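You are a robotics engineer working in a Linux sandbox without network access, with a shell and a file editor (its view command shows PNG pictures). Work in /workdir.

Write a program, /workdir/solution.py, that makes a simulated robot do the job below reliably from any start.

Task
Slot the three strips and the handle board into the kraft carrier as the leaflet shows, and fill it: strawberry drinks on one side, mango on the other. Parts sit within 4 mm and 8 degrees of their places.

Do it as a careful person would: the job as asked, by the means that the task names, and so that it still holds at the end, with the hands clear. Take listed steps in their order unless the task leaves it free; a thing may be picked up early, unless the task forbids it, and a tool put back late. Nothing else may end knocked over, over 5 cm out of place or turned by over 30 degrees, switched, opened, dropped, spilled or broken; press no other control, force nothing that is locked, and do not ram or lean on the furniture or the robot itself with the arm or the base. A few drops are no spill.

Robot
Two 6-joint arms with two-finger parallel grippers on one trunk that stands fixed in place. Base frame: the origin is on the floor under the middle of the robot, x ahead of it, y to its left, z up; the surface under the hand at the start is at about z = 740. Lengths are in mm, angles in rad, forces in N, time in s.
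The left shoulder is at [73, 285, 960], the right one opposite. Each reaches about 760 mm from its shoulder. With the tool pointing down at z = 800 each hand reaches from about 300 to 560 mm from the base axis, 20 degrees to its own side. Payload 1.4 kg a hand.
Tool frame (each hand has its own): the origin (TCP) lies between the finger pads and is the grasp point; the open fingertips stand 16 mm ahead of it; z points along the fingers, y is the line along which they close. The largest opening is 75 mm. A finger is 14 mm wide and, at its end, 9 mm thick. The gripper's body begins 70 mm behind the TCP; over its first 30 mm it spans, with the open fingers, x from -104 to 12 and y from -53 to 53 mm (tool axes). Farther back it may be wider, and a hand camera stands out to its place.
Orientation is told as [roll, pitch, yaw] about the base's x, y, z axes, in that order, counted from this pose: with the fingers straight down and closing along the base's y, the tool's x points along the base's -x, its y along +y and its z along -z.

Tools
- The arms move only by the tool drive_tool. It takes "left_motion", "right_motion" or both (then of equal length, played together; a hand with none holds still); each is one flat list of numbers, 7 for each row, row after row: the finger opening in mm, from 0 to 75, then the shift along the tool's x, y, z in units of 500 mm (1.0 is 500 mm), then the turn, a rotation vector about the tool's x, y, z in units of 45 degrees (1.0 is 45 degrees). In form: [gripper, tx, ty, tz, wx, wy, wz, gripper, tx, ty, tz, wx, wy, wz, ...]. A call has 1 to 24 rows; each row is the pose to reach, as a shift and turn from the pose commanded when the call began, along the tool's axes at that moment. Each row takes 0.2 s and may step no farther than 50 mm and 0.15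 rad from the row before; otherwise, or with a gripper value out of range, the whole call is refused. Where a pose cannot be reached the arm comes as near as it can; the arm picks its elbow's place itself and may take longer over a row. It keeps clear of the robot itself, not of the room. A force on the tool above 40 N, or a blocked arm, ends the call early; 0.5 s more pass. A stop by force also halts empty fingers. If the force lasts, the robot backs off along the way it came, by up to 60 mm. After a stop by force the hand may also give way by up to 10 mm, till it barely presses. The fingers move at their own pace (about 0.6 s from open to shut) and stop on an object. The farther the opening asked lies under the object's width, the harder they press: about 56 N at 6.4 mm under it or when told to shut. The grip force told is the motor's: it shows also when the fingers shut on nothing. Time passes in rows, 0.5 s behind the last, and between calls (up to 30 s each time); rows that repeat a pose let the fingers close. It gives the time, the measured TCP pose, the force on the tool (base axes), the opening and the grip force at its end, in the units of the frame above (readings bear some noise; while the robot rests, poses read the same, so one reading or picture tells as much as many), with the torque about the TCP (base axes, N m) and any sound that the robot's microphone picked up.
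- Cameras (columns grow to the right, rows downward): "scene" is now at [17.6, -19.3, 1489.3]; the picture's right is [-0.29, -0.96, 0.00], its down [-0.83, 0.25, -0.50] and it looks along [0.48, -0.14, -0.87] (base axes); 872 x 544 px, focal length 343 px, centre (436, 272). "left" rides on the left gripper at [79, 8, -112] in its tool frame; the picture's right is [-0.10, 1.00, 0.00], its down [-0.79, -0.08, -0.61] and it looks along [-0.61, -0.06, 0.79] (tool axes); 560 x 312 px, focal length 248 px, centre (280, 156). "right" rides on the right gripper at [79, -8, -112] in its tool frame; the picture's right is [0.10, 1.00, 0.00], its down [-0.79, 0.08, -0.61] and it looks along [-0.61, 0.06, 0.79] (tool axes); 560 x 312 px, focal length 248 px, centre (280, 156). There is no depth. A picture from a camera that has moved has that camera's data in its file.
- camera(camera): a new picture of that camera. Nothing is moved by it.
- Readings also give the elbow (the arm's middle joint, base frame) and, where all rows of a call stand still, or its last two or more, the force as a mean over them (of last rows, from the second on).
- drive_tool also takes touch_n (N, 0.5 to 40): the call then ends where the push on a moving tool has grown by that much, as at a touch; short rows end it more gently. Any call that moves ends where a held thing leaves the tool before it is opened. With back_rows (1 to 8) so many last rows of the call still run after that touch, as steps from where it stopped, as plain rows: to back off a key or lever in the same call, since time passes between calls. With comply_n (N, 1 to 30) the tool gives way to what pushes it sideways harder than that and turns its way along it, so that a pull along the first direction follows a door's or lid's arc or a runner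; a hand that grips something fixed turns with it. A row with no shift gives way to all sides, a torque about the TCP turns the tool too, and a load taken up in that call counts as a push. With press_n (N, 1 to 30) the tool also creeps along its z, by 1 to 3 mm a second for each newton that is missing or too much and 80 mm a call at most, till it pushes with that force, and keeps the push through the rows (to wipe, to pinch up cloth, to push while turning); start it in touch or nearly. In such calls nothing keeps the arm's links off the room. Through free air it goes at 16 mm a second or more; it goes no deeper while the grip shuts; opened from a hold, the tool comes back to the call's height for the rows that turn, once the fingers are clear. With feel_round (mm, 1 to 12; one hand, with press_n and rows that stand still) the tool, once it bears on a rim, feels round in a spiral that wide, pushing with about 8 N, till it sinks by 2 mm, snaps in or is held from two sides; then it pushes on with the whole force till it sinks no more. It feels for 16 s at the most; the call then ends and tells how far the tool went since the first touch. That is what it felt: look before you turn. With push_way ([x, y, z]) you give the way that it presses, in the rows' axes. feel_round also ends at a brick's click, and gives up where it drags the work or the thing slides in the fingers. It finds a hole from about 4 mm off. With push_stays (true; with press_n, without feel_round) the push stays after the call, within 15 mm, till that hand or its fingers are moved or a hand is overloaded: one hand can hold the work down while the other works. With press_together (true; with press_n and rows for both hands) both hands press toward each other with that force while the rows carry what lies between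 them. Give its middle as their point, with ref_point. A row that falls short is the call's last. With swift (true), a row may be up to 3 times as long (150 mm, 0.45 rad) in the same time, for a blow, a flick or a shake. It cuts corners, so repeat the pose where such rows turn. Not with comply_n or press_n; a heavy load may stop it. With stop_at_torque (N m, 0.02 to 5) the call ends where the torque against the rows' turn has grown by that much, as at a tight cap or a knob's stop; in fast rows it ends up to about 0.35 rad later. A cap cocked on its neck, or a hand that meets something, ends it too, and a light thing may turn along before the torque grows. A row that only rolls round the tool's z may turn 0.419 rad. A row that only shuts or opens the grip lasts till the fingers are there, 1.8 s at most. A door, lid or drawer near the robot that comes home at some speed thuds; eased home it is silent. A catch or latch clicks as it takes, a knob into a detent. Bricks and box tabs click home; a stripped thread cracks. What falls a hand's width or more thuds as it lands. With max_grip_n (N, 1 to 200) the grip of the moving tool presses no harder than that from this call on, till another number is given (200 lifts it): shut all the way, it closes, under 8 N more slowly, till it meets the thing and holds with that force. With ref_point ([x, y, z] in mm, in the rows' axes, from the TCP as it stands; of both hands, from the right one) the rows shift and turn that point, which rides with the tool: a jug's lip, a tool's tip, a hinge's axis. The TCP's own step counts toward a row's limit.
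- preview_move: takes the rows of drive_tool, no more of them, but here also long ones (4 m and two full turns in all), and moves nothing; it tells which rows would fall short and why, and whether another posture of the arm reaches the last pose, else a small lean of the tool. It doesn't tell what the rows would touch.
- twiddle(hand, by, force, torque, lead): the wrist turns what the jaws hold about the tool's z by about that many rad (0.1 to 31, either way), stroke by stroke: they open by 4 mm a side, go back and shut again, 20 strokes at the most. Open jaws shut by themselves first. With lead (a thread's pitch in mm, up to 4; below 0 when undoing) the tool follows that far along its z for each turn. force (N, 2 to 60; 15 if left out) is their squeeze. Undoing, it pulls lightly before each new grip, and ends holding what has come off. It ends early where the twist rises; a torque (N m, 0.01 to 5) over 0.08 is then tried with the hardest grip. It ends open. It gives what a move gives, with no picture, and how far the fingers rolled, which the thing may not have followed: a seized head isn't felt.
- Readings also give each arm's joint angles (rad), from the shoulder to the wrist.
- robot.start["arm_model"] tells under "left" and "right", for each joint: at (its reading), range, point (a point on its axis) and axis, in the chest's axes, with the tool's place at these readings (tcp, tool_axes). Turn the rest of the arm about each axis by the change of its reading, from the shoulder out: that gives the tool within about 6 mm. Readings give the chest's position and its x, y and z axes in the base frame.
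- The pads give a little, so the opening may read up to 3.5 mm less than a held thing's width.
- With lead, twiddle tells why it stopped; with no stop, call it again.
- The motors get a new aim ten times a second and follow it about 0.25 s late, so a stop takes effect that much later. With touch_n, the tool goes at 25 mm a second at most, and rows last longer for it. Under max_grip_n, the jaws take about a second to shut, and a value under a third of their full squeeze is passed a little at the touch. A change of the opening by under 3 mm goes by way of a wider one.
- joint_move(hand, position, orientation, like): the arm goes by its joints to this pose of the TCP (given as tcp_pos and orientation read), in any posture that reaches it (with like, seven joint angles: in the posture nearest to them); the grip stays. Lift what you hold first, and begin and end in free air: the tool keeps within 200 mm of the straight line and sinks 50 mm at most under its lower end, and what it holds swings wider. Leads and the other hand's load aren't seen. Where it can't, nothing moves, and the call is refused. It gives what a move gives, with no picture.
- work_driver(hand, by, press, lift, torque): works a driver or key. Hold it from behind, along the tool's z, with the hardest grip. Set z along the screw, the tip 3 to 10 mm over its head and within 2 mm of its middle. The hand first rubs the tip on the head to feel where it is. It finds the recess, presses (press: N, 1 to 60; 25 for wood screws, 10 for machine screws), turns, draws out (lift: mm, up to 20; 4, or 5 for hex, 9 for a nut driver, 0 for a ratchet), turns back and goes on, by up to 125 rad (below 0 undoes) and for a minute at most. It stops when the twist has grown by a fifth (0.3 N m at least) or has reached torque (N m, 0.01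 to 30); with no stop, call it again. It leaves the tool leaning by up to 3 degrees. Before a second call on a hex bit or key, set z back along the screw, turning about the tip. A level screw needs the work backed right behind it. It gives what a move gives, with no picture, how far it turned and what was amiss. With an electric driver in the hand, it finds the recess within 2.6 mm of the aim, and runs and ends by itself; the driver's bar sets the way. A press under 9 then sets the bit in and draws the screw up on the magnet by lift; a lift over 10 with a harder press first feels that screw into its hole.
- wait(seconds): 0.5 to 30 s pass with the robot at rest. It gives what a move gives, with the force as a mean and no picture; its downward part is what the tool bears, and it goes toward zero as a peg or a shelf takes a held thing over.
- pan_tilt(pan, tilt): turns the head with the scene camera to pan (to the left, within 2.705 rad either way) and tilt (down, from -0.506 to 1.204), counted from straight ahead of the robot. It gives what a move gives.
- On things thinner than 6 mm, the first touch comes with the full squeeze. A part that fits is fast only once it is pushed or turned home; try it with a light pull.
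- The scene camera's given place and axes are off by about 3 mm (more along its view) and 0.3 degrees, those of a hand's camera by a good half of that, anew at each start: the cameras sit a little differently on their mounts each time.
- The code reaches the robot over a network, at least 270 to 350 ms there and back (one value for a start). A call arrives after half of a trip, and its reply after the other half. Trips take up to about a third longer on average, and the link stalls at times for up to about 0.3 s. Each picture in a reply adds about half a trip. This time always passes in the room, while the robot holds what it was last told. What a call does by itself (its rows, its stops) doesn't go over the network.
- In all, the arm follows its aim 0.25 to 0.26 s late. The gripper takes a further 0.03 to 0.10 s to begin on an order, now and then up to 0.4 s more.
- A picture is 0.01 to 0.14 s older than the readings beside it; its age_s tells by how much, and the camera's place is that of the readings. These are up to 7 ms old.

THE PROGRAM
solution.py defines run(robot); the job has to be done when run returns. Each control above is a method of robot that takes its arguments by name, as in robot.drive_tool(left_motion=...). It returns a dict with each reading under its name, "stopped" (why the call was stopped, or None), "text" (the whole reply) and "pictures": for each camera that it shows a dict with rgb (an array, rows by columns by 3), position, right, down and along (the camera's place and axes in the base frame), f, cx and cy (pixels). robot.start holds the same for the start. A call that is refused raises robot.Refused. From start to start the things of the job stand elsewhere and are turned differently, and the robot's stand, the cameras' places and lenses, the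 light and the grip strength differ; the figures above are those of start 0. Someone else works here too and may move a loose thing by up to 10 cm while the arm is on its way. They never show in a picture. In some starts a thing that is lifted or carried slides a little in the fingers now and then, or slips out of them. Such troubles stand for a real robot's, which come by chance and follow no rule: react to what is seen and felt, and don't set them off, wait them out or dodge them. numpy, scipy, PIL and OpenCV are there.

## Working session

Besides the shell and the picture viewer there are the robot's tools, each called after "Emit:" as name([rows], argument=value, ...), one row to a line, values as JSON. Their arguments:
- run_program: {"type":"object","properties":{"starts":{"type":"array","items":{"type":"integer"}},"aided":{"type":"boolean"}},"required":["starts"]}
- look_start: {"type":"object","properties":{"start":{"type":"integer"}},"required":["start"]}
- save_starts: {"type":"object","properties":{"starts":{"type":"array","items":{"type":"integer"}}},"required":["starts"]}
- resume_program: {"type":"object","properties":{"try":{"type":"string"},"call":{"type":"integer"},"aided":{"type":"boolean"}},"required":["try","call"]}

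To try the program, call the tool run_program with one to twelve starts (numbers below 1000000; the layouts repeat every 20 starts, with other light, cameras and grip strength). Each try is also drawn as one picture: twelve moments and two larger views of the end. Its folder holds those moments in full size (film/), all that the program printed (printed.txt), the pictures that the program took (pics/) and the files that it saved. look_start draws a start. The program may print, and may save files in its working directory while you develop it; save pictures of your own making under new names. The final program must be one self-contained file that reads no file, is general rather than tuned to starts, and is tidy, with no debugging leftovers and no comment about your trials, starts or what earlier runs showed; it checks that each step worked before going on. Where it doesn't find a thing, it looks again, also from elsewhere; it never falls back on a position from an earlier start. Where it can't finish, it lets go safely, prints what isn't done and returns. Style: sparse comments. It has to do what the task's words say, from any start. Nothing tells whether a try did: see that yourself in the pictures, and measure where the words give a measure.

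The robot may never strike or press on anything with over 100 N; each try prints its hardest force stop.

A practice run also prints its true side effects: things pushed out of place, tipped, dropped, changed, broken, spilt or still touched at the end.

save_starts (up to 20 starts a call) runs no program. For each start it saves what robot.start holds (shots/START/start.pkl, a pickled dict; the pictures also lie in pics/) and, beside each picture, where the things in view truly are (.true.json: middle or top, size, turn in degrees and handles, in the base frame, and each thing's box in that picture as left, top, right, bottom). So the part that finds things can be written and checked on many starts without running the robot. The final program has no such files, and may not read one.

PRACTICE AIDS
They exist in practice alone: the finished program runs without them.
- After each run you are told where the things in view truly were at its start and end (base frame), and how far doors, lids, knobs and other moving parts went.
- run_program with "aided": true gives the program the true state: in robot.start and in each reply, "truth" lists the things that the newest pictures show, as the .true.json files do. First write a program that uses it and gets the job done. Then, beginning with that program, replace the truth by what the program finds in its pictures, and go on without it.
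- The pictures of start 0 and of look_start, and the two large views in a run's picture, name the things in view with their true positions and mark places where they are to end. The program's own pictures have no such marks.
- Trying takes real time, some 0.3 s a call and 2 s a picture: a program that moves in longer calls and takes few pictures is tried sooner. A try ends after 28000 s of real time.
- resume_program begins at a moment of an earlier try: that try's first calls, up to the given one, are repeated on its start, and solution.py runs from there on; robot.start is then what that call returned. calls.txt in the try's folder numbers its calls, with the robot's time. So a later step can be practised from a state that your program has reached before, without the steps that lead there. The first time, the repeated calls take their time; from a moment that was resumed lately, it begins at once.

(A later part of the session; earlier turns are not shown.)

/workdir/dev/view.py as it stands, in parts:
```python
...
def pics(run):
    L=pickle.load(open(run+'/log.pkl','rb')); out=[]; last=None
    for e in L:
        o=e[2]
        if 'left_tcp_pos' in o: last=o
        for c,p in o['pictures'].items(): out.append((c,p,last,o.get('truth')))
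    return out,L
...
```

```bash
cd /workdir && cat src/table.py src/scout.py
```

```text
class Station:
    """The robot and the things on its table: looking at them, and moving between them."""
    MARGIN = 18.0

    def __init__(self, robot):
        self.robot, self.belief, self.things = robot, Belief(), []
        self.arms = [Arm(robot, self.belief, hand) for hand in ('left', 'right')]
        self.head, self.head_given = Body(self.belief), camera_pose(robot.start['pictures']['scene'])
        self.head.put(self.head_given, spread_of(3, 3, 4, .35, .35, .35))
        self.random, self.clutter = np.random.default_rng(0), None

    def thing(self, shape):
        self.things.append(Body(self.belief, shape))
        return self.things[-1]

    def other(self, arm):
        return self.arms[arm is self.arms[0]]

    def busy(self):
        return next((arm for arm in self.arms if arm.load), None)

    def standing(self, but=()):
        things = [(thing.shape, thing.T) for thing in self.things if thing.known and thing not in but]
        return [(TRUNK, np.eye(4)), *things]

    def look(self, arm=None, masked=True):
        name = arm.hand if arm else 'scene'
        pic = self.robot.camera(camera=name)['pictures'][name]
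        if arm:
            arm.note_pose(camera_pose(pic) @ inverse(arm.mount))
        else:
            self.head.local = camera_pose(pic) @ inverse(self.head_given) @ self.head.local
            self.head_given = camera_pose(pic)
        view = View(pic, arm.camera if arm else self.head)
        if masked:
            self.mask(view)
        return view

    def mask(self, view):
        view.T = view.camera.T
        for arm in self.arms:
            balls = () if view.camera is arm.camera else np.delete(arm.bulk(arm.q)[0], np.s_[11:-4], 0)
            load = [apply(arm.load.T, arm.load.shape.skin)] if arm.load and view.camera is self.head else []
            view.cover([apply(arm.T, hull) for hull in hand_hulls(arm.width)] + load, balls)

    def whole(self, body):
        """The shape of a body together with what stands in it, and these things."""
        inside = [thing for thing in self.things if thing.known and thing.parent is body]
        return Group([(body.shape, np.eye(4))] + [(thing.shape, thing.local) for thing in inside]), [body] + inside

    def fit(self, view, body, shape, but, extra=0.0):
        """The best fit within what is believed of the body's pose, widened by the covariance extra."""
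        view.T, J = view.camera.T, body.against(view.camera)
        root = np.linalg.cholesky(J @ self.belief.P @ J.T + extra + spread_of(.2, .2, .2, .1, .1, .1))
        return search(view, shape, body.T, root, self.standing(but))

    def measure(self, view, body, need=.45, jolt=None, shape=None, but=()):
        """Fits the body to the picture and learns from it; returns whether it was there (None if it can't tell).

        jolt is the covariance of a sudden shift, which is believed only where the picture speaks clearly for it.
        """
        shape, but = shape or body.shape, [body, *but]
        fit = self.fit(view, body, shape, but)
        if jolt is not None and fit.share < .8:
            wide = self.fit(view, body, shape, but, jolt)
            if wide.score > fit.score + 2 + .06 * wide.count and wide.share > need + .1:
                body.loosen(jolt)
                fit = wide
        if fit.count < 12 or fit.share < need:
            return False if fit.count >= 12 and fit.share < .8 * need else None
        middle = pose(shape.middle)
        if fit.rough:
            floor = spread_of(1, 1, 1, .5, .5, .5, about=middle)
            self.belief.learn(body.against(view.camera), fit.info, fit.pull, floor)
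            fit = self.fit(view, body, shape, but)
        if fit.share >= need:
            far = max(1, np.linalg.norm(apply(body.T, shape.middle) - view.T[:3, 3]) / 250)
            floor = spread_of(.15, .15, .2, .15, .15, .1, about=middle) * far ** 2
            self.belief.learn(body.against(view.camera), fit.info, fit.pull, floor)
        view.T = view.camera.T
        return True

    def locate(self, view, but=()):
        """Finds roughly where the camera is, from all that stands on the table taken as one rigid thing."""
        things = [thing for thing in self.things if thing.known and thing.shape is not LEAFLET and thing not in but
                  and thing.parent not in self.arms]
        anchor = min(things, key=lambda thing: np.linalg.norm(thing.T[:3, 3] - apply(view.T, Z * 200)))
        shape = Group([(thing.shape, inverse(anchor.T) @ thing.T) for thing in things])
        fit = self.fit(view, anchor, shape, things, spread_of(1, 1, 1, .3, .3, .3))
        if fit.share < .42 or fit.count < 80:
            return False
        self.belief.learn(anchor.against(view.camera), fit.info, fit.pull, spread_of(2, 2, 2, .6, .6, .6))
        view.T = view.camera.T
        return True

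    def clearance(self, arm, q, width=None, but=()):
        """For each posture, the room to the things, above all clutter, and to the other arm."""
        T, bulk = arm.chain.frames(q)[0], arm.bulk(q)
        balls = hand_balls(arm.grip if width is None else width)
        if arm.load and arm.load not in but:
            balls = np.vstack([balls, carried(arm.load.local[None], arm.load.shape.balls)[0]])
        balls = np.concatenate([carried(T, balls), bulk[:, 7:11]], 1)
        P, r = balls[..., :3].reshape(-1, 3), balls[..., 3].ravel()
        lowest = P[:, 2] - r
        room = np.minimum(lowest - TABLE, self.clutter.gap(P) - r) if self.clutter else lowest - TABLE
        for shape, at in self.standing([*but, arm.load]):
            near = np.abs(apply(inverse(at), P) - shape.box[0]) < shape.box[1] + r[:, None] + 30
            near = near[:, 0] & near[:, 1] & near[:, 2]
            room[near] = np.minimum(room[near], gap(shape, at, P[near]) - r[near])
        other = self.other(arm)
        mine, others = arm.bulk(arm.as_read(q)), other.bulk(other.as_read([other.q, *other.ahead])).reshape(1, -1, 4)
        arms = np.minimum(apart(mine[:, 3:], others) - 22, arm.leeway(q) + 8)
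        return np.c_[np.minimum(room.reshape(len(T), -1).min(1), 30), lowest.reshape(len(T), -1).min(1) - CLUTTER, arms]

    def route(self, arm, goal):
        """Joint angles on a free way to the posture goal, or None."""
        ends = np.array([arm.q, goal])
        poses, at_ends = arm.chain.frames(ends)[0], self.clearance(arm, ends)

        def slack(q):
            away = np.linalg.norm(arm.chain.frames(q)[0][:, None, :3, 3] - poses[:, :3, 3], axis=2)
            need = np.minimum((at_ends - 1.5 + .3 * away[..., None]).min(1), self.MARGIN)
            return (self.clearance(arm, q) - need).min(1)

        def leg(a, b):
            return np.linspace(a, b, int(np.abs((b - a) * (1.5, 1.5, 1.2, 1, 1, .6)).max() / .045) + 2)[1:]

        if slack(leg(*ends)).min() >= 0:
            return ends
        lifted, room = arm.solve(np.array([raised(T, h) for T in poses for h in (25, 50, 80, 120)]))
        around = ends[0] + self.random.random((240, 1)).round(1) * (ends[1] - ends[0])
        around[:120] = np.repeat(ends, 60, 0)
        around += self.random.normal(0, (.1, .2, .2, .2, .05, .05), (240, 6)) * self.random.uniform(.2, 1.5, (240, 1))
        around[::3, 0] -= self.random.uniform(0, .8, 80)
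        around = np.clip(around, arm.chain.low + .1, arm.chain.high - .1)
        nodes = np.vstack([lifted[room > .02], around[around[:, 2] > .45]])
        nodes = np.vstack([ends, nodes[slack(nodes) > 1]])
        cost = np.linalg.norm((nodes[:, None] - nodes) * (1.5, 1.5, 1.2, .7, .7, .3), axis=2)
        queue, came = [(0, 0, 0, 0)], {}
        for _ in range(500):
            while queue and queue[0][2] in came:
                heapq.heappop(queue)
            if not queue:
                break
            _, spent, i, before = heapq.heappop(queue)
            if i and slack(leg(nodes[before], nodes[i])).min() < 0:
                continue
            came[i] = before
            if i == 1:
                way = [1]
                while way[0]:
                    way.insert(0, came[way[0]])
                return nodes[way]
            for j in range(len(nodes)):
                heapq.heappush(queue, (spent + cost[i, j] + 1.5 * cost[j, 1], spent + cost[i, j] + .05, j, i))
        return None

    def travel(self, arm, goal):
        q, room = arm.solve(goal)
        if room[0] < 0:
            raise Trouble(f'the {arm.hand} hand cannot reach {goal[:3, 3].round()}')
        if self.clearance(arm, q)[0, 2] < self.MARGIN:
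            self.park(self.other(arm))
        way = self.route(arm, q[0])
        if way is None and not self.parked(self.other(arm)) and goal is not arm.rest:
            self.park(self.other(arm))
            way = self.route(arm, q[0])
        if way is None:
            raise Trouble(f'the {arm.hand} arm finds no free way to {goal[:3, 3].round()}')
        self.drive(arm, way)

    def drive(self, arm, way):
        rows = []
        for a, b in zip(way, way[1:]):
            t = np.linspace(0, 1, int(np.abs((b - a) * (1.4, 1.4, 1.2, 1, 1, .8)).max() / .085) + 3)[1:, None]
            rows.append(a + (b - a) * (.4 * t + .3 * (1 - np.cos(np.pi * t))))
        if not arm.follow(np.vstack(rows)):
            self.check_load(arm)
            raise Trouble(f'the {arm.hand} arm was stopped on its way')
        self.check_load(arm)

    def check_load(self, arm):
        if arm.load and not arm.holding():
            raise Trouble('a part slipped out of the fingers')

    def parked(self, arm):
        return arm.miss(arm.rest) < 50

    def park(self, arm):
        if not arm.load and not self.parked(arm):
            self.travel(arm, arm.rest)

    def stand_by(self, arm, body):
        """Has a hand wait with its load well over the table, where it hides little round the body from the head."""
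        height = arm.T[2, 3] + self.MARGIN + 8 - self.clearance(arm, arm.q)[0, 1]
        spots = self.random.uniform((250, -400, height), (520, 300, height), (1500, 3))
        spots = spots[self.clutter.inland(spots) > 70]
        poses = pose(spots) @ spun(self.random.uniform(-1.2, 1.2, len(spots))) @ pose(R=arm.T[:3, :3])
        q, room = arm.solve(poses)
        eye, bulk = self.head.T[:3, 3], arm.bulk(q)[:, :, None]
        rays = unit(apply(body.T, np.pad(grid((-120, -90), (120, 90), 60), ((0, 0), (0, 1)))) - eye)
        covered = (np.linalg.norm(np.cross(bulk[..., :3] - eye, rays), axis=3) < bulk[..., 3]).any(1).mean(1)
        value = np.minimum(self.clutter.inland(spots), 120) / 150 - 3 * covered - .1 * np.abs(q - arm.q).sum(1)
        free = (room > .08) & (self.clearance(arm, q) > self.MARGIN + 2).all(1)
        if free.any():
            self.travel(arm, poses[free][value[free].argmax()])

    def headroom(self, arm, T, low, high, way=raised):
        """The highest pose, between low and high over T, up to which the hand can rise straight."""
        poses = np.array([way(T, height) for height in np.linspace(low, high, 8)])
        reachable = np.cumprod(arm.solve(poses)[1] > .025)
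        return poses[max(reachable.sum() - 1, 0)]

    def lookouts(self, arm, points, distances, margin, stay):
        """Random free poses of the hand from which the points lie in its camera's field."""
        n, middle = 1500, points.mean(0)
        draw = lambda low, high: self.random.uniform(low, high, n)
        bearing = arm.bearing(pose(middle))
        poses = hand_pose(np.zeros(3), bearing + draw(-1.6, 1.6), draw(-.1, .9), draw(-.35, .35))
        view = View(self.robot.start['pictures'][arm.hand], arm.camera)
        view.cover([apply(arm.T, hull) for hull in hand_hulls(arm.width)], rim=6)
        view.T = arm.camera.local
        aims = view.T[:3, 3] + view.rays(np.c_[draw(90, 470), draw(50, 180)]) * draw(*distances)[:, None]
        poses[:, :3, 3] = middle - (poses[:, :3, :3] @ aims[..., None])[..., 0]
        if stay:
            poses[0] = arm.T
        U = view.pixels((points - poses[:, None, :3, 3]) @ poses[:, :3, :3])
        poses = poses[(view.open_at(U).mean(1) > .7) & ((U > 8) & (U < view.size - 8)).all((1, 2))
                      & (poses[:, 2, 3] > CLUTTER + 25)]
        if arm.load:
            poses = poses[self.clutter.inland(poses[:, :3, 3]) > 70]
        if len(poses):
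            q, room = arm.solve(poses)
            poses, q = poses[room > .12], q[room > .12]
        return list(poses[(self.clearance(arm, q) > (margin, 20, self.MARGIN + 4)).all(1)]) if len(poses) else []

    def take_view(self, arm, points, worth, distances, margin=25.0, stay=True):
        """Brings the hand's camera to where it sees the points best, by worth(view); returns whether it can."""
        poses, options, view = [], [], View(self.robot.start['pictures'][arm.hand], arm.camera)
        for _ in range(5):
            if len(poses) < 30:
                poses += self.lookouts(arm, points, distances, margin, stay)
        for T in poses[:60]:
            view.T, view.free = T @ arm.camera.local, np.ones_like(view.free)
            other = self.other(arm)
            view.cover([apply(at, hull) for at, width in ((T, arm.width), (other.T, other.width))
                        for hull in hand_hulls(width)], np.delete(other.bulk(other.q)[0], np.s_[11:-4], 0))
            options.append((worth(view) + .4 * (arm.miss(T) < 1), T))
        barred = []
        for _, T in sorted(options, key=lambda option: -option[0]):
            if arm.miss(T) < 1:
                return True
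            if len(barred) < 4 and all(np.linalg.norm((T - other)[:3, 3]) > 80 for other in barred):
                way = self.route(arm, arm.solve(T)[0][0])
                if way is not None:
                    self.drive(arm, way)
                    return True
                barred.append(T)
        return False

    def sharpness(self, view, body, alike=()):
        """How well a picture from there would fix the body's pose; edges in front of alike things count little."""
        mid, half = view.marks(body.shape, body.T, self.standing([body]), 10.0)
        U, _, normals = view.normals(body.T, mid, half)
        scale = np.repeat([1, body.shape.radius / 2], 3)
        J = view.jacobian(body.T, mid, normals) @ carry(pose(-body.shape.middle)) / scale
        J[hidden(view.T[:3, 3], view.on_level(U, TABLE), alike)] *= .5
        return -np.log(np.trace(np.linalg.inv(J.T @ J + np.eye(6) / 9)))


ON_TABLE, UPRIGHT = spread_of(8, 8, .2, .1, .1, 4), spread_of(8, 8, .2, .1, .1, .01)
NUDGED, SHOVED = spread_of(1, 1, 0, 0, 0, .6), spread_of(8, 8, 0, 0, 0, 4)
JOLTS = {CARRIER: SHOVED, STRIP: SHOVED, BOARD: SHOVED, BOTTLE: spread_of(8, 8, 0, 0, 0, 0)}
Region = namedtuple('Region', 'shape T')


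def fallen(body):
    return body.T[2, 2] < np.cos(np.radians(12))


def anyhow(body, mm, degrees):
    """The covariance of a pose that is equally unsure every way."""
    spin = 0 if body.shape is BOTTLE else degrees
    return spread_of(mm, mm, mm, degrees, degrees, spin, about=pose(body.shape.middle))


class Scout(Station):
    """Knows the things of the job and their places, and finds them again when they have moved or fallen."""

    def __init__(self, robot):
        super().__init__(robot)
        self.holders = self.carrier, self.rack, self.stand = self.thing(CARRIER), self.thing(RACK), self.thing(STAND)
        self.leaflets = [self.thing(LEAFLET) for _ in range(2)]
        self.strips, self.board = [self.thing(STRIP) for _ in range(3)], self.thing(BOARD)
        self.bottles = {flavour: [self.thing(BOTTLE) for _ in range(4)] for flavour in FLAVOURS}
        self.cards = [*self.strips, self.board]
        self.colours = {card: 'card' for card in self.cards}
        self.colours.update({bottle: flavour for flavour in FLAVOURS for bottle in self.bottles[flavour]})
        self.parts = list(self.colours)
        self.slots = {STRIP: (self.rack, [pose((0, y, FLOOR)) for y in RACK_Y]), BOARD: (self.stand, [pose(Z * FLOOR)])}
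        for card, T in zip(self.cards, self.slots[STRIP][1] + self.slots[BOARD][1]):
            card.put(T, spread_of(1.5, .3, .2, 2, .2, .3), self.slots[card.shape][0])
        self.calibrated, self.near_side = [], None

    def seats(self, part):
        """Where the part may go, in the carrier's frame."""
        if part is self.board:
            return [pose(Z * FLOOR, turn(Z * a)) for a in (0, np.pi)]
        if part.shape is STRIP:
            return [pose((x, 0, FLOOR), turn(Z * a)) for x in SLOTS_X for a in (np.pi / 2, -np.pi / 2)]
        if self.near_side is None:
            self.near_side = -1 if self.carrier.T[0, 1] > 0 else 1
        side = self.near_side * (1 if self.colours[part] == FLAVOURS[0] else -1)
        return [pose((x, side * CELLS_Y, FLOOR)) for x in CELLS_X]

    def vacant(self, places, holder, part):
        taken = [other.local for other in self.whole(holder)[1] if other.shape is part.shape and other is not part]
        return [T for T in places if all(np.linalg.norm((there - T)[:3, 3]) > 15 for there in taken)]

    def open_seats(self, part):
        return self.vacant(self.seats(part), self.carrier, part)[:4 if part.shape is BOTTLE else 2]

    def seated(self, part):
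        if not part.known or part.parent is not self.carrier:
            return False
        if part.shape is STRIP and self.seated(self.board):
            return True
        level = np.cos(np.radians(7))
        return any(np.linalg.norm(T[:3, 3]) < 3.5 and T[2, 2] > level and (part.shape is BOTTLE or T[0, 0] > level)
                   for T in (inverse(seat) @ part.local for seat in self.seats(part)))

    def set_down(self, body, T):
        body.put(flat(*T[:2, 3], yaw_of(T)), UPRIGHT if body.shape is BOTTLE else ON_TABLE)

    def survey(self):
        """Checks on everything in a picture from the head, and looks in it for what is missing."""
        for arm in self.arms:
            self.park(arm)
        busy = self.busy()
        if busy:
            self.stand_by(busy, self.carrier)
        view = self.look()
        in_view = lambda body: not busy or view.open_at(view.pixels(apply(body.T, body.shape.skin))).mean() > .9
        if not self.leaflets[0].known:
            for leaflet, fit in zip(self.leaflets, find_leaflets(view)):
                self.set_down(leaflet, fit.T)
        for holder in self.holders:
            if holder is self.carrier or in_view(holder):
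                self.find_holder(view, holder)
        for part in filter(in_view, self.parts):
            if part.parent in self.holders and not part.parent.known:
                continue
            if part.known and part.parent in (self.rack, self.stand):
                upper = apply(part.T, part.shape.face[part.shape.face[:, 2] > 20])
                part.known = bool(lookup(view, view.tints['card'], upper, 1).mean() > .45)
                part.loosen(spread_of(1, .2, .1, 3, .1, .2) * bool(self.calibrated))
            loose = part.parent in (None, self.carrier) and not self.seated(part)
            if part.known and part.shape is BOTTLE and not fallen(part) and part.parent not in self.arms:
                seen = capped(view, self.colours[part], part.T, [] if loose else self.standing([part]))
                part.known = bool(seen > (.6 if loose else .45))
            if part.known and loose:
                part.known = bool(self.measure(view, part, .55))
        self.find_drinks(view)
        return view

    def turn_head(self):
        self.robot.pan_tilt(pan=self.random.uniform(-.45, .25), tilt=self.random.uniform(1.0, 1.15))
        self.head.loosen(spread_of(.5, .5, .5, .1, .1, .1))

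    def find_holder(self, view, body):
        shape, parts = self.whole(body)
        others = [other for other in self.standing(parts) if other[0] is not BOTTLE]
        filled, there = any(part.shape is BOTTLE for part in parts), body.T[:2, 3]
        if not body.known:
            fit = find_brown(view, shape, NEAR, FAR, -np.pi / 2, others, filled)
            if fit.count < 40:
                return
            self.set_down(body, fit.T)
        else:
            fit = find_brown(view, shape, there - 130, there + 130, yaw_of(body.T), others, filled)
            if fit.score > refine(view, shape, body.T, body.T, loose_root(), others, (3, 2)).score + 3:
                self.set_down(body, fit.T)
            else:
                body.loosen(NUDGED * 4)
        body.known = bool(self.measure(view, body, .5 if body is self.carrier else .4, shape=shape, but=parts))

    def find_drinks(self, view):
        """Looks for the missing drinks among what stands on the table."""
        found = find_bottles(view, self.standing())
        for flavour, bottles in self.bottles.items():
            fits = [fit for kind, fit in found if kind == flavour and fit.share > .58]
            for bottle, fit in zip([b for b in bottles if not b.known], fits):
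                self.set_down(bottle, fit.T)
                self.measure(view, bottle)

    def find_holders(self):
        """Has the hands look for a carrier, rack or stand that the head did not find."""
        for holder in self.holders:
            needed = holder is self.carrier or any(card.parent is holder for card in self.cards)
            for arm in self.arms:
                region = Region(CARRIER, flat(380, 100 * arm.side, 0))
                if needed and not holder.known and self.face(arm, region, (300, 420)):
                    self.find_holder(self.look(arm), holder)
            if needed and not holder.known:
                raise Trouble('the carrier, the rack or the stand is not to be seen')

    def usual_places(self, part):
        """The vacant slots and cells that a part may have dropped into."""
        if part.shape is BOTTLE:
            cells = [pose((x, y, FLOOR)) for x in CELLS_X for y in (-CELLS_Y, CELLS_Y)]
            return [self.carrier.T @ T for T in self.vacant(cells, self.carrier, part)]
        holder, slots = self.slots[part.shape]
        return [body.T @ T for body, places in ((holder, slots), (self.carrier, self.seats(part)[::2]))
                for T in self.vacant(places, body, part)]

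    def find_part(self, part, overview):
        """Looks for a part that has fallen or is hidden: from the head, then closely from several places."""
        last = np.clip(part.T[:2, 3], (270, -380), (480, 220))
        regions = [flat(*last, np.pi / 2), self.carrier.T]
        regions += [flat(*last + self.random.uniform(-90, 90, 2), 1) for _ in range(2)]
        views, guesses, aim = [overview], self.usual_places(part), np.zeros(3)
        for _ in range(8):
            fit = find_fallen(views, part.shape, self.colours[part], self.standing(), guesses, self.random)
            part.put(fit.T, anyhow(part, 2, 2.5))
            middle = apply(fit.T, part.shape.middle)
            aimed, plain = np.linalg.norm(middle - aim) < 30, fit.share > .75 and fit.count > 50
            if len(views) > 1 and (aimed or plain) and fit.count > 25 and self.measure(views[-1], part, .56):
                if (np.abs(apply(inverse(self.carrier.T), middle)[:2]) < (89, 46)).all():
                    part.hand_to(self.carrier)
                return
            if fit.share > .45 and not aimed:
                target, aim, guesses = part, middle, guesses + [fit.T]
            else:
                part.known, target = False, Region(CARRIER, regions.pop(0)) if regions else None
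            if target is None:
                return
            arms = sorted(self.arms, key=lambda arm: self.random.normal(-arm.side * target.T[1, 3], 100))
            arm = next((arm for arm in arms if self.face(arm, target, (190, 310))), None)
            part.known = False
            if arm:
                views.append(self.arrive(arm))
                self.take_in(views[-1])
                if part.shape is BOTTLE:
                    self.find_drinks(views[-1])
            if part.known:
                return

    def calibrate(self, arm):
        """Finds the hand's camera on its mount from the fingers, and the joints' errors from the things."""
        for _ in range(3):
            if self.face(arm, self.carrier, (270, 380), 29):
                view = self.look(arm, masked=False)
                if arm.grip > 60:
                    self.measure(view, arm.fingers, shape=finger_shape(arm.width))
                self.mask(view)
                if self.locate(view):
                    self.take_in(view)
                    self.calibrated.append(arm)
                    return
        raise Trouble(f'the {arm.hand} camera does not find the things')

    def face(self, arm, body, distances=(170, 280), margin=25.0):
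        """Brings the hand's camera to a new place with a good view of the body; returns whether there is one."""
        self.park(self.other(arm))
        points = apply(body.T, body.shape.lines[::len(body.shape.lines) // 12, 0])
        return self.take_view(arm, points, lambda view: self.sharpness(view, body), distances, margin, stay=False)

    def arrive(self, arm):
        """A first picture after a long way."""
        view = self.look(arm)
        self.locate(view)
        return view

    def see_whole(self, view, body, need, jolt=None):
        """Measures the cards that stand in a thing, as each may lean, and then all of it together."""
        cards = [part for part in self.whole(body)[1][1:] if part.shape is not BOTTLE]
        unseen = [card for card in cards if self.measure(view, card, .62) is False]
        shape, parts = self.whole(body)
        found = self.measure(view, body, need, jolt, shape, parts)
        for card in unseen if found and not self.seated(self.board) else ():
            fit = self.fit(view, card, card.shape, [card])
            if fit.count >= 30 and fit.share < .26:
                card.known = False
                raise Trouble('a card has left its slot')
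        return found

    def see(self, view, body):
        """Makes sure of a thing's place; returns whether it is in the picture's field at all."""
        shape, parts = self.whole(body)
        if len(view.marks(shape, body.T, self.standing(parts))[0]) < 35:
            return False
        jolt = anyhow(body, 4, 4) if fallen(body) else JOLTS.get(body.shape)
        if self.see_whole(view, body, .5 if body.shape is BOTTLE else .47, jolt) is False:
            body.loosen(SHOVED)
            body.known = body in self.holders
            raise Trouble('a thing is not where it was')
        return True

    def take_in(self, view, but=()):
        """Measures whatever else the picture shows well."""
        for thing in self.things:
            if thing.known and thing.parent is None and thing.shape is not LEAFLET and thing not in but:
                U = view.pixels(apply(thing.T, thing.shape.middle))
                if view.open_at(U) and np.linalg.norm(thing.T[:3, 3] - view.T[:3, 3]) < 400:
                    self.see_whole(view, thing, .65)

    def see_load(self, view, part):
        """Makes sure of how a part sits in the fingers."""
        before, slide = part.local, spread_of(3, .2, 3, .5, 6, .5, about=inverse(part.local) @ pose(Z * 8))
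        if all(self.measure(view, part, .42, jolt) is False for jolt in (slide, 6 * slide + anyhow(part, 1, 2))):
            raise Trouble('the part in the fingers is not as it should be')
        if np.linalg.norm(unstep(inverse(before) @ part.local)[3:]) > .12:
            raise Trouble('a part has turned in the fingers')
```

```bash
cd /workdir && cat dev/ld.py dev/harness.py dev/drop.py dev/e9.py dev/st.sh dev/sub.py; ls runs | tail -15; ls runs/058_start232 | head -30; ls runs/058_start232/pics | tail -30
```

```text
exec(open('/workdir/dev/load.py').read())
def state(run,n):
    class U(pickle.Unpickler):
        def persistent_load(s,k): return R if k=='robot' else globals()[k]
        def find_class(s,m,n): return globals()[n] if n in globals() and m.startswith('<') else super().find_class(m,n)
    class R: pass
    d=glob.glob('/workdir/runs/%s*'%run)[0]
    j,R.start,_=U(open(d+'/state%d.pkl'%n,'rb')).load(); return j


import pickle, time, os, sys, traceback
np.set_printoptions(suppress=True, precision=1, linewidth=200)
LOG, PICS = open('trace.txt', 'w'), []
def say(*a): print(*a, file=LOG, flush=True)
def name(job, b):
    for k, v in vars(job).items():
        if k in ('parts','cards'): continue
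        if v is b: return k
        if isinstance(v, list) and any(x is b for x in v) and k != 'things': return k[:-1] + str([x is b for x in v].index(True))
    for k, v in job.bottles.items():
        if b in v: return k[0] + str(v.index(b))
    return 'fingers'
def six(d): return '[%.2f %.2f %.2f | %.1f %.1f %.1f]' % (*d[:3], *np.degrees(d[3:]))
class Spy:
    def __init__(s, r): s.r, s.start, s.Refused, s.n, s.last = r, r.start, r.Refused, 0, None
    def __getattr__(s, k):
        def f(**a):
            o = getattr(s.r, k)(**a); s.n += 1; s.last = o
            if k == 'camera': s.pic = o
            elif o['stopped'] or 'out of reach' in o['text']:
                say('   !!', s.n, o['stopped'], [l for l in o['text'].split('\n') if 'reach' in l]); print('call', s.n, 'stopped:', o['stopped'])
            return o
        return f
FITS = []
def spy(cls, fn, after):
    old = getattr(cls, fn)
    def f(*a, **k):
        r = old(*a, **k); after(r, *a, **k); return r
    setattr(cls, fn, f)
def before(cls, fn, pre):
    old = getattr(cls, fn)
    def f(*a, **k):
        pre(*a, **k); return old(*a, **k)
    setattr(cls, fn, f)
_refine, _search = refine, search
def refine(*a, **k):
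    f = _refine(*a, **k); FITS.append(f); return f
def search(*a, **k):
    n = len(FITS); f = _search(*a, **k); del FITS[n:]; FITS.append(f); return f
def on_look(v, job, arm=None, **k):
    o = job.robot.pic; hand = arm.hand if arm else 'scene'
    v.entry = dict(pic=o['pictures'][hand], hand=hand, truth=o.get('truth'), call=job.robot.n); PICS.append(v.entry); snap(job, v)
    say(' look', len(PICS) - 1, hand, 'call', job.robot.n)
def snap(job, v):
    v.entry.update(T=v.camera.T, free=np.packbits(v.free), things=[(name(job, b), b.T) for b in job.things if b.known], arms=[(a.T, a.width) for a in job.arms])
_measure = Station.measure
def measure(job, v, b, *a, **k):
    FITS.clear(); T0 = inverse(v.camera.T) @ b.T; ok = _measure(job, v, b, *a, **k); snap(job, v)
    m = pose(b.shape.middle) if b.shape else np.eye(4)
    say('    ', name(job, b), 'ok' if ok else 'none' if ok is None else 'FAIL', ' '.join('%.2f/%d' % (f.share, f.count) for f in FITS), six(unstep(inverse(T0 @ m) @ inverse(v.camera.T) @ b.T @ m)) if ok else '')
    return ok
Station.measure = measure
spy(Station, 'look', on_look)
_locate = Station.locate
def locate(job, v, *a, **k):
    FITS.clear(); T0 = v.camera.T; ok = _locate(job, v, *a, **k); snap(job, v)
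    say('     locate', 'ok' if ok else 'FAIL', ' '.join('%.2f/%d' % (f.share, f.count) for f in FITS), six(unstep(inverse(T0) @ v.camera.T))); return ok
Station.locate = locate
spy(Job, 'unsure', lambda r, *a: say('   unsure %.2f' % r))
spy(Station, 'travel', lambda r, j, arm, goal: say(' travel', arm.hand, goal[:3, 3], 'yaw %.0f tilt %.0f' % (np.degrees(np.arctan2(-goal[0, 1], goal[1, 1])), -np.degrees(np.arcsin(goal[2, 0]))), 'miss %.1f' % arm.miss(goal)))
spy(Arm, 'slide', lambda r, arm, goal, *a, **k: say('  slide', arm.hand, goal[:3, 3], 'err', arm.T[:3, 3] - goal[:3, 3], '%.1f°' % np.degrees(np.linalg.norm(unstep(inverse(goal) @ arm.T)[3:])), 'F', arm.robot.last[arm.hand + '_wrist_force'], 'w', arm.width))
spy(Arm, 'jaws', lambda r, arm, w, **k: say('  jaws', arm.hand, w, '->', arm.width))
spy(Job, 'off', lambda r, j, p, s: p.parent is j.carrier or say('   off', six(r)))
JOINTS=[]
_follow=Arm.follow
def follow(arm,path,free=True,**k):
    x=arm.belief.x; e=dict(hand=arm.hand,read0=arm.read.copy(),aim0=arm.aim.copy(),q0=arm.q,path=np.array(path),off=x[arm.offset]+x[arm.play],lash=x[arm.lash],band=arm.band(path[-1]),free=free,load=arm.load is not None)
    r=_follow(arm,path,free,**k); e.update(read1=arm.read.copy(),aim1=arm.aim.copy(),sent=arm.sent,q1=arm.q,call=arm.robot.n); JOINTS.append(e); return r
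Arm.follow=follow
before(Arm,'send',lambda arm,aims,**k: setattr(arm,'sent',np.array(aims)))
SHAPES=('CARRIER', 'RACK', 'STAND', 'LEAFLET', 'STRIP', 'BOARD', 'BOTTLE', 'TRUNK')
def checkpoint(job):
    r = job.robot
    class P(pickle.Pickler):
        def persistent_id(s, o):
            if o is r: return 'robot'
            if isinstance(o, Shape): return next((k for k in SHAPES if globals()[k] is o), None)
            return o.__name__ if isinstance(o, type) and globals().get(o.__name__) is o and o.__module__.startswith('<') else None
    with open('state%d.pkl' % r.n, 'wb') as f: P(f).dump((job, r.start, r.n))
    say('CHECKPOINT', r.n, 'cpu %.0f' % time.process_time())
def restore(path, robot):
    class U(pickle.Unpickler):
        def persistent_load(s, k): return robot if k == 'robot' else globals()[k]
    job, robot.start, robot.n = U(open(path, 'rb')).load()
    return job
def finish(job):
    for e in PICS: e['pic'] = dict(e['pic'], rgb=cv2.imencode('.png', e['pic']['rgb'][..., :3])[1])
    pickle.dump(PICS, open('pics.pkl', 'wb')); pickle.dump(JOINTS, open('joints.pkl', 'wb'))
    for a in job.arms: say(a.hand, 'offset', job.belief.x[a.offset] * 1e3, 'lash %.1f' % (job.belief.x[a.lash] * 1e3), 'friction', a.friction * 10)
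FALLS=[]
_find_fallen=find_fallen
def find_fallen(views,shape,tint,others,guesses,random):
    t0=time.process_time(); f=_find_fallen(views,shape,tint,others,guesses,random)
    key=lambda s:[k for k in ('CARRIER','RACK','STAND','LEAFLET','STRIP','BOARD','BOTTLE','TRUNK') if globals()[k] is s][0]
    FALLS.append(dict(looks=[[e is v.entry for e in PICS].index(True) for v in views],Ts=[v.T for v in views],shape=key(shape),tint=tint,others=[(key(s),T) for s,T in others],guesses=list(guesses),T=f.T))
    pickle.dump(FALLS,open('falls.pkl','wb')); m=apply(f.T,shape.middle)
    want={'BOTTLE':tint,'STRIP':'cross strip','BOARD':'handle board'}[key(shape)]
    near=min([np.linalg.norm(m-t['centre']) for v in views for t in v.entry['truth'] or [] if t['name'].startswith(want)]+[999])
    say('  FALLEN',key(shape),tint,len(views),m,'axis',f.T[:3,2],'%.2f/%d'%(f.share,f.count),'truth off %.0f'%near,'cpu %.0f'%(time.process_time()-t0)); return f
before(Job,'set_aside',lambda j,a: say('==== ASIDE',name(j,a.load),a.hand))
before(Job,'hand_over',lambda j,a,T,G: say('==== HANDOVER',name(j,a.load),a.hand,T[:3,3]))
spy(Job,'plan_rescue',lambda r,j,p,T,*a: bool(a) or say('  rescue %.1f'%r[0],r[1] and r[1].hand,r[2] is not None and r[2][:3,3]))
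DROP=dict(p=.45,kinds='SBb',phases=('lift','travel','hover'),seed=0,most=99)
class Dropper:
    def __init__(s): s.plan=None; s.phase=None; s.n=0; s.rng=None
D=Dropper()
def _arm_pick(j,p,a,G):
    if D.rng is None: D.rng=np.random.default_rng(int(abs(j.robot.start['left_tcp_pos'][0])*10)+DROP['seed'])
    kind='b' if p.shape is BOTTLE else 'S' if p.shape is STRIP else 'B'
    D.phase='lift'; D.plan=None
    if kind in DROP['kinds'] and not getattr(p,'dropped',0) and D.n<DROP['most'] and D.rng.random()<DROP['p']: D.plan=(D.rng.choice(DROP['phases']),D.rng.uniform(*DROP.get('when',(.15,.95))))
before(Job,'pick',_arm_pick)
before(Job,'deliver',lambda j,a: setattr(D,'phase','travel'))
before(Job,'line_up',lambda j,*a: setattr(D,'phase','late'))
_slide=Arm.slide
def slide(arm,*a,**k):
    if arm.load and D.phase=='travel': D.phase='hover'
    return _slide(arm,*a,**k)
Arm.slide=slide
_send=Arm.send
def send(arm,aims,**k):
    if arm.load and D.plan and D.plan[0]==D.phase and len(aims)>=2 and arm.grip==0:
        r=arm.robot; at=min(int(D.plan[1]*len(aims)),len(aims)-1); say('DROP',D.plan,at,len(aims)); print('inject',D.plan[0],'call',r.n); D.plan=None; D.n+=1; arm.load.dropped=1
        aims=np.vstack([aims,[aims[-1]]*6]); count=[0]
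        class W:
            def drive_tool(s,**a):
                key=arm.hand+'_motion'; rows=np.reshape(a[key],(-1,7))
                for row in rows:
                    if at<=count[0]<at+4: row[0]=min(75,arm.span+22)
                    count[0]+=1
                return r.drive_tool(**dict(a,**{key:rows.ravel().tolist()}))
        arm.robot=W()
        try: return _send(arm,aims,**k)
        finally: arm.robot=r
    return _send(arm,aims,**k)
Arm.send=send
class Enough(Exception): pass
def _enough(j):
    checkpoint(j)
    if sum(map(j.seated,j.parts))>=globals().get('STOP',99) or j.troubles>=globals().get('MOST',5): raise Enough
before(Job,'advance',_enough); before(Job,'take_stock',_enough)
before(Job,'pick',lambda j,p,a,G: say('==== PICK',name(j,p),a.hand,'span',span(p.shape,G),'at',G[:3,3],'z',(p.T@G)[:3,2],'y',(p.T@G)[:3,1]))
before(Job,'insert',lambda j,a,p,s: say('==== INSERT',name(j,p),a.hand))
_print=print
def print(*a,**k):
    if a and a[0]=='Looking again:': say('TROUBLE',*a[1:])
    _print(*a,**k)
def run(robot):
    spy_=Spy(robot); R=globals().get('RESUME')
    if R and R.endswith('start.pkl'):
        s=pickle.load(open(R,'rb')); s.update(robot.wait(seconds=.5)); s['pictures']={k:robot.camera(camera=k)['pictures'][k] for k in ('scene','left','right')}; spy_.start=s
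        job=Job(spy_); globals().get('HOOK',id)(job)
    elif R:
        job=restore(R,spy_); globals().get('HOOK',id)(job)
        if globals().get('GO'):
            t=job.take_stock; job.take_stock=lambda: job.__dict__.pop('take_stock')
    else: job=Job(spy_)
    try:
        job.work()
    except Enough: pass
    except Exception as e:
        say(traceback.format_exc()); print('CRASH',repr(e)[:100])
    else:
        job.finish()
    print('seated',sum(map(job.seated,job.parts)),'cpu %.0f'%time.process_time()); finish(job)
#!/bin/bash
for d in /workdir/runs/$1*; do echo "## ${d##*/}"; grep -E '^(====|TROUBLE|DROP|  FALLEN|  rescue|Traceback|[A-Za-z]*Error)| look .* scene' $d/trace.txt | awk '/ look /{l=$2;next} /FALLEN/{print $0,"@"l;next} {print}' | sed -e 's/  */ /g' -e 's/==== //' -e "s/np.str_//" | cut -c1-140 | awk '/^(PICK|INSERT)/{printf "%s %s %s; ",$1,$2,substr($3,1,1);next}{print}'; echo; done
def sub(p,*pairs):
    p='/workdir/'+(p if '/' in p else 'src/%s.py'%p); s=open(p).read()
    for a,b in pairs:
        assert s.count(a)==1,(p,a,s.count(a)); s=s.replace(a,b)
    open(p,'w').write(s)
055_start224
055_start231
055_start234
056_start234
057_start234
058_start220
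058_start223
058_start225
058_start228
058_start230
058_start232
058_start235
058_start237
058_start251
058_start254
calls.txt
falls.pkl
film
film.png
joints.pkl
pics
pics.pkl
printed.txt
solution.py
state0.pkl
state121.pkl
state13.pkl
state132.pkl
state157.pkl
state168.pkl
state170.pkl
state179.pkl
state187.pkl
state203.pkl
state21.pkl
state211.pkl
state217.pkl
state225.pkl
state228.pkl
state243.pkl
state251.pkl
state259.pkl
state269.pkl
state271.pkl
state276.pkl
663_right.json
663_right.png
665_right.json
665_right.png
669_right.json
669_right.png
670_scene.json
670_scene.png
672_right.json
672_right.png
679_right.json
679_right.png
681_right.json
681_right.png
685_right.json
685_right.png
686_scene.json
686_scene.png
688_right.json
688_right.png
696_right.json
696_right.png
698_right.json
698_right.png
704_right.json
704_right.png
705_scene.json
705_scene.png
708_right.json
708_right.png
```

```bash
cd /workdir && cat dev/load.py; cat > dev/v1.py <<'E'
import sys,pickle,cv2,numpy as np,glob
run=sys.argv[1]; ks=list(map(int,sys.argv[2:]))
P=pickle.load(open(glob.glob('/workdir/runs/%s*'%run)[0]+'/pics.pkl','rb'))
ims=[]
for k in ks:
    im=cv2.imdecode(P[k]['pic']['rgb'],1)[...,::-1].copy()
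    im=cv2.resize(im,(840,468),interpolation=cv2.INTER_CUBIC)
    cv2.putText(im,'%d %s call %d'%(k,P[k]['hand'],P[k]['call']),(5,20),0,.7,(0,0,255),2); ims.append(im)
while len(ims)%2: ims.append(np.zeros_like(ims[0]))
cv2.imwrite('/workdir/tmp/v.png',np.vstack([np.hstack(ims[i:i+2]) for i in range(0,len(ims),2)]))
E
python dev/v1.py 058_start232 73 74 75 76; awk '/CHECKPOINT 243/,/CHECKPOINT 271/' runs/058_start232/trace.txt | cut -c1-200 | head -120
```

```text
import os
for f in 'head geom chain vis shapes world arm find table scout plan job'.split():
    if os.path.exists(f'/workdir/src/{f}.py'): exec(compile(open(f'/workdir/src/{f}.py').read(),f,'exec'))
exec(open('/workdir/dev/tools.py').read())
CHECKPOINT 243 cpu 298
  rescue 3.5 left [ 0.2  2.3 51.9]
==== PICK s0 left span 38.4 at [ 0.2  2.3 51.9] z [-0.1  0.  -1. ] y [ 1.  -0.1 -0.1]
 travel left [245.2 -41.4 879. ] yaw -94 tilt 0 miss 2.6
 look 72 left call 245
     locate ok 0.65/492 [0.12 0.03 0.25 | -0.1 0.1 0.0]
     strip0 ok 0.69/26 0.71/26 [-0.49 -0.18 0.44 | 1.3 -0.0 -0.1]
     strip1 ok 0.71/17 [-0.00 -0.04 0.04 | 0.1 -0.0 -0.0]
     strip2 none 0.52/16 
     board ok 0.67/101 [0.03 0.18 0.18 | 0.0 -0.0 -0.1]
     carrier ok 0.68/370 0.68/371 [-0.11 -0.14 0.19 | -0.1 -0.1 0.0]
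     s0 ok 0.78/73 0.80/80 [0.09 0.05 -0.22 | 0.2 0.1 -0.0]
     m1 ok 0.83/42 [-0.09 -0.09 -0.01 | -0.0 0.0 -0.0]
  slide left [241.5 -41.2 840.1] err [ 0.2 -0.6  0.5] 0.3° F [0.3, -0.3, 0.8] w 51.0
 look 73 left call 247
     strip0 ok 0.78/29 [-0.35 -0.77 0.61 | 0.2 -0.0 -0.0]
     strip1 ok 0.76/12 [0.03 -0.05 0.13 | 0.0 -0.0 0.0]
     strip2 none 0.58/18 
     board ok 0.64/101 [-0.16 0.09 0.04 | 0.0 0.0 0.0]
     carrier ok 0.69/345 0.69/345 [0.57 -0.07 -0.75 | -0.0 -0.0 0.1]
     s0 ok 0.78/71 0.82/75 [0.03 -0.34 -0.09 | 0.4 0.1 0.0]
  slide left [239.8 -41.1 823.9] err [-1.   0.2  0. ] 0.3° F [-0.4, 1.7, 0.6] w 51.0
  jaws left 0 -> 38.8
  slide left [241.2 -40.5 898.7] err [ 0.5 -0.4 -2.9] 0.2° F [0.2, 1.6, -1.7] w 38.8
 look 74 left call 251
     s0 ok 0.81/72 0.81/71 [0.43 1.91 0.35 | 1.4 -0.2 0.0]
CHECKPOINT 251 cpu 314
==== ASIDE s0 left
 look 75 scene call 252
 travel left [371.5 -10.6 840.8] yaw -22 tilt 52 miss 9.1
 look 76 left call 254
     locate ok 0.60/329 [0.90 -0.09 0.11 | 0.0 0.0 0.2]
     stand ok 0.82/73 0.82/73 [1.18 -1.49 -0.43 | -0.1 -0.2 0.0]
     m0 ok 0.79/33 [0.50 -0.00 -0.38 | 0.0 -0.0 0.0]
     m1 ok 0.70/72 [0.82 -0.64 0.11 | -0.1 -0.0 0.1]
     m2 ok 0.75/12 [0.07 -0.03 -0.10 | 0.0 0.0 0.0]
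     s0 ok 0.81/72 [-0.03 0.14 -0.05 | 0.1 0.1 -0.0]
  slide left [371.6 -10.6 798.9] err [-4.1  2.7 19.3] 2.1° F [-16.5, 7.2, 20.5] w 38.8
   !! 256 stopped in row 4 (left hand): the force on the tool passed its limit at 44 N (the readings are from after the stop); the commanded pose is now the measured one []
  slide left [371.6 -10.6 788.9] err [-5.7  6.3 24.6] 3.3° F [0.2, -0.1, 1.0] w 38.3
  slide left [365.9  -4.4 813.5] err [ 4.6 -6.4  6.5] 2.4° F [0.7, 0.5, 0.6] w 23.5
  jaws left 51.4 -> 51.8
  slide left [370.  -11.9 889.4] err [-0.2 -2.8  1.3] 1.6° F [0.3, 0.1, -0.6] w 51.8
CHECKPOINT 259 cpu 343
==== PICK s0 right span 24.8 at [-3.7 -2.2 90.2] z [-0.1  0.3 -0.9] y [-1.  -0.2  0. ]
 travel left [235. 410. 985.] yaw 23 tilt 6 miss 3.9
 travel right [373.4 -16.6 885.2] yaw 103 tilt 21 miss 1.7
 look 77 right call 263
     locate FAIL 0.32/471 [0.00 0.00 0.00 | 0.0 0.0 0.0]
     s0 ok 0.60/73 0.60/73 0.61/73 [4.21 10.81 1.37 | 0.2 -0.2 -0.0]
     rack ok 0.67/46 [0.35 -1.08 -0.72 | 0.0 -0.1 0.3]
     stand none 0.58/62 
  slide right [365.7  -9.9 846.2] err [0.6 1.4 1.3] 0.4° F [0.5, -0.4, 1.0] w 42.1
 look 78 right call 265
     s0 ok 0.60/90 0.62/90 [-0.22 0.49 0.20 | 0.1 0.0 -0.0]
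     rack ok 0.71/38 [-0.01 0.12 -0.16 | 0.0 -0.0 -0.0]
     stand FAIL 0.45/73 
  slide right [365.6  -9.9 830.3] err [-0.9 -0.4 -0.3] 0.3° F [0.7, -0.3, 0.2] w 42.1
  jaws right 0 -> 23.8
  slide right [365.2 -10.5 851.4] err [-0.4 -0.7 -2.3] 0.4° F [-0.2, -0.1, -2.1] w 23.8
 look 79 right call 269
     s0 ok 0.69/75 0.69/75 0.68/72 [-1.04 0.13 0.54 | 0.1 0.2 -0.0]
CHECKPOINT 269 cpu 355
==== INSERT s0 right
==== LOW 11
 look 80 right call 271
     locate ok 0.54/104 [-0.18 -0.56 0.24 | 0.0 0.1 -0.0]
     strip0 none 0.48/8 
     strip1 none 0.00/0 
     strip2 none 0.00/0 
     board FAIL 0.16/19 
     carrier FAIL 0.35/66 0.46/68 
TROUBLE a thing is not where it was
CHECKPOINT 271 cpu 360
```

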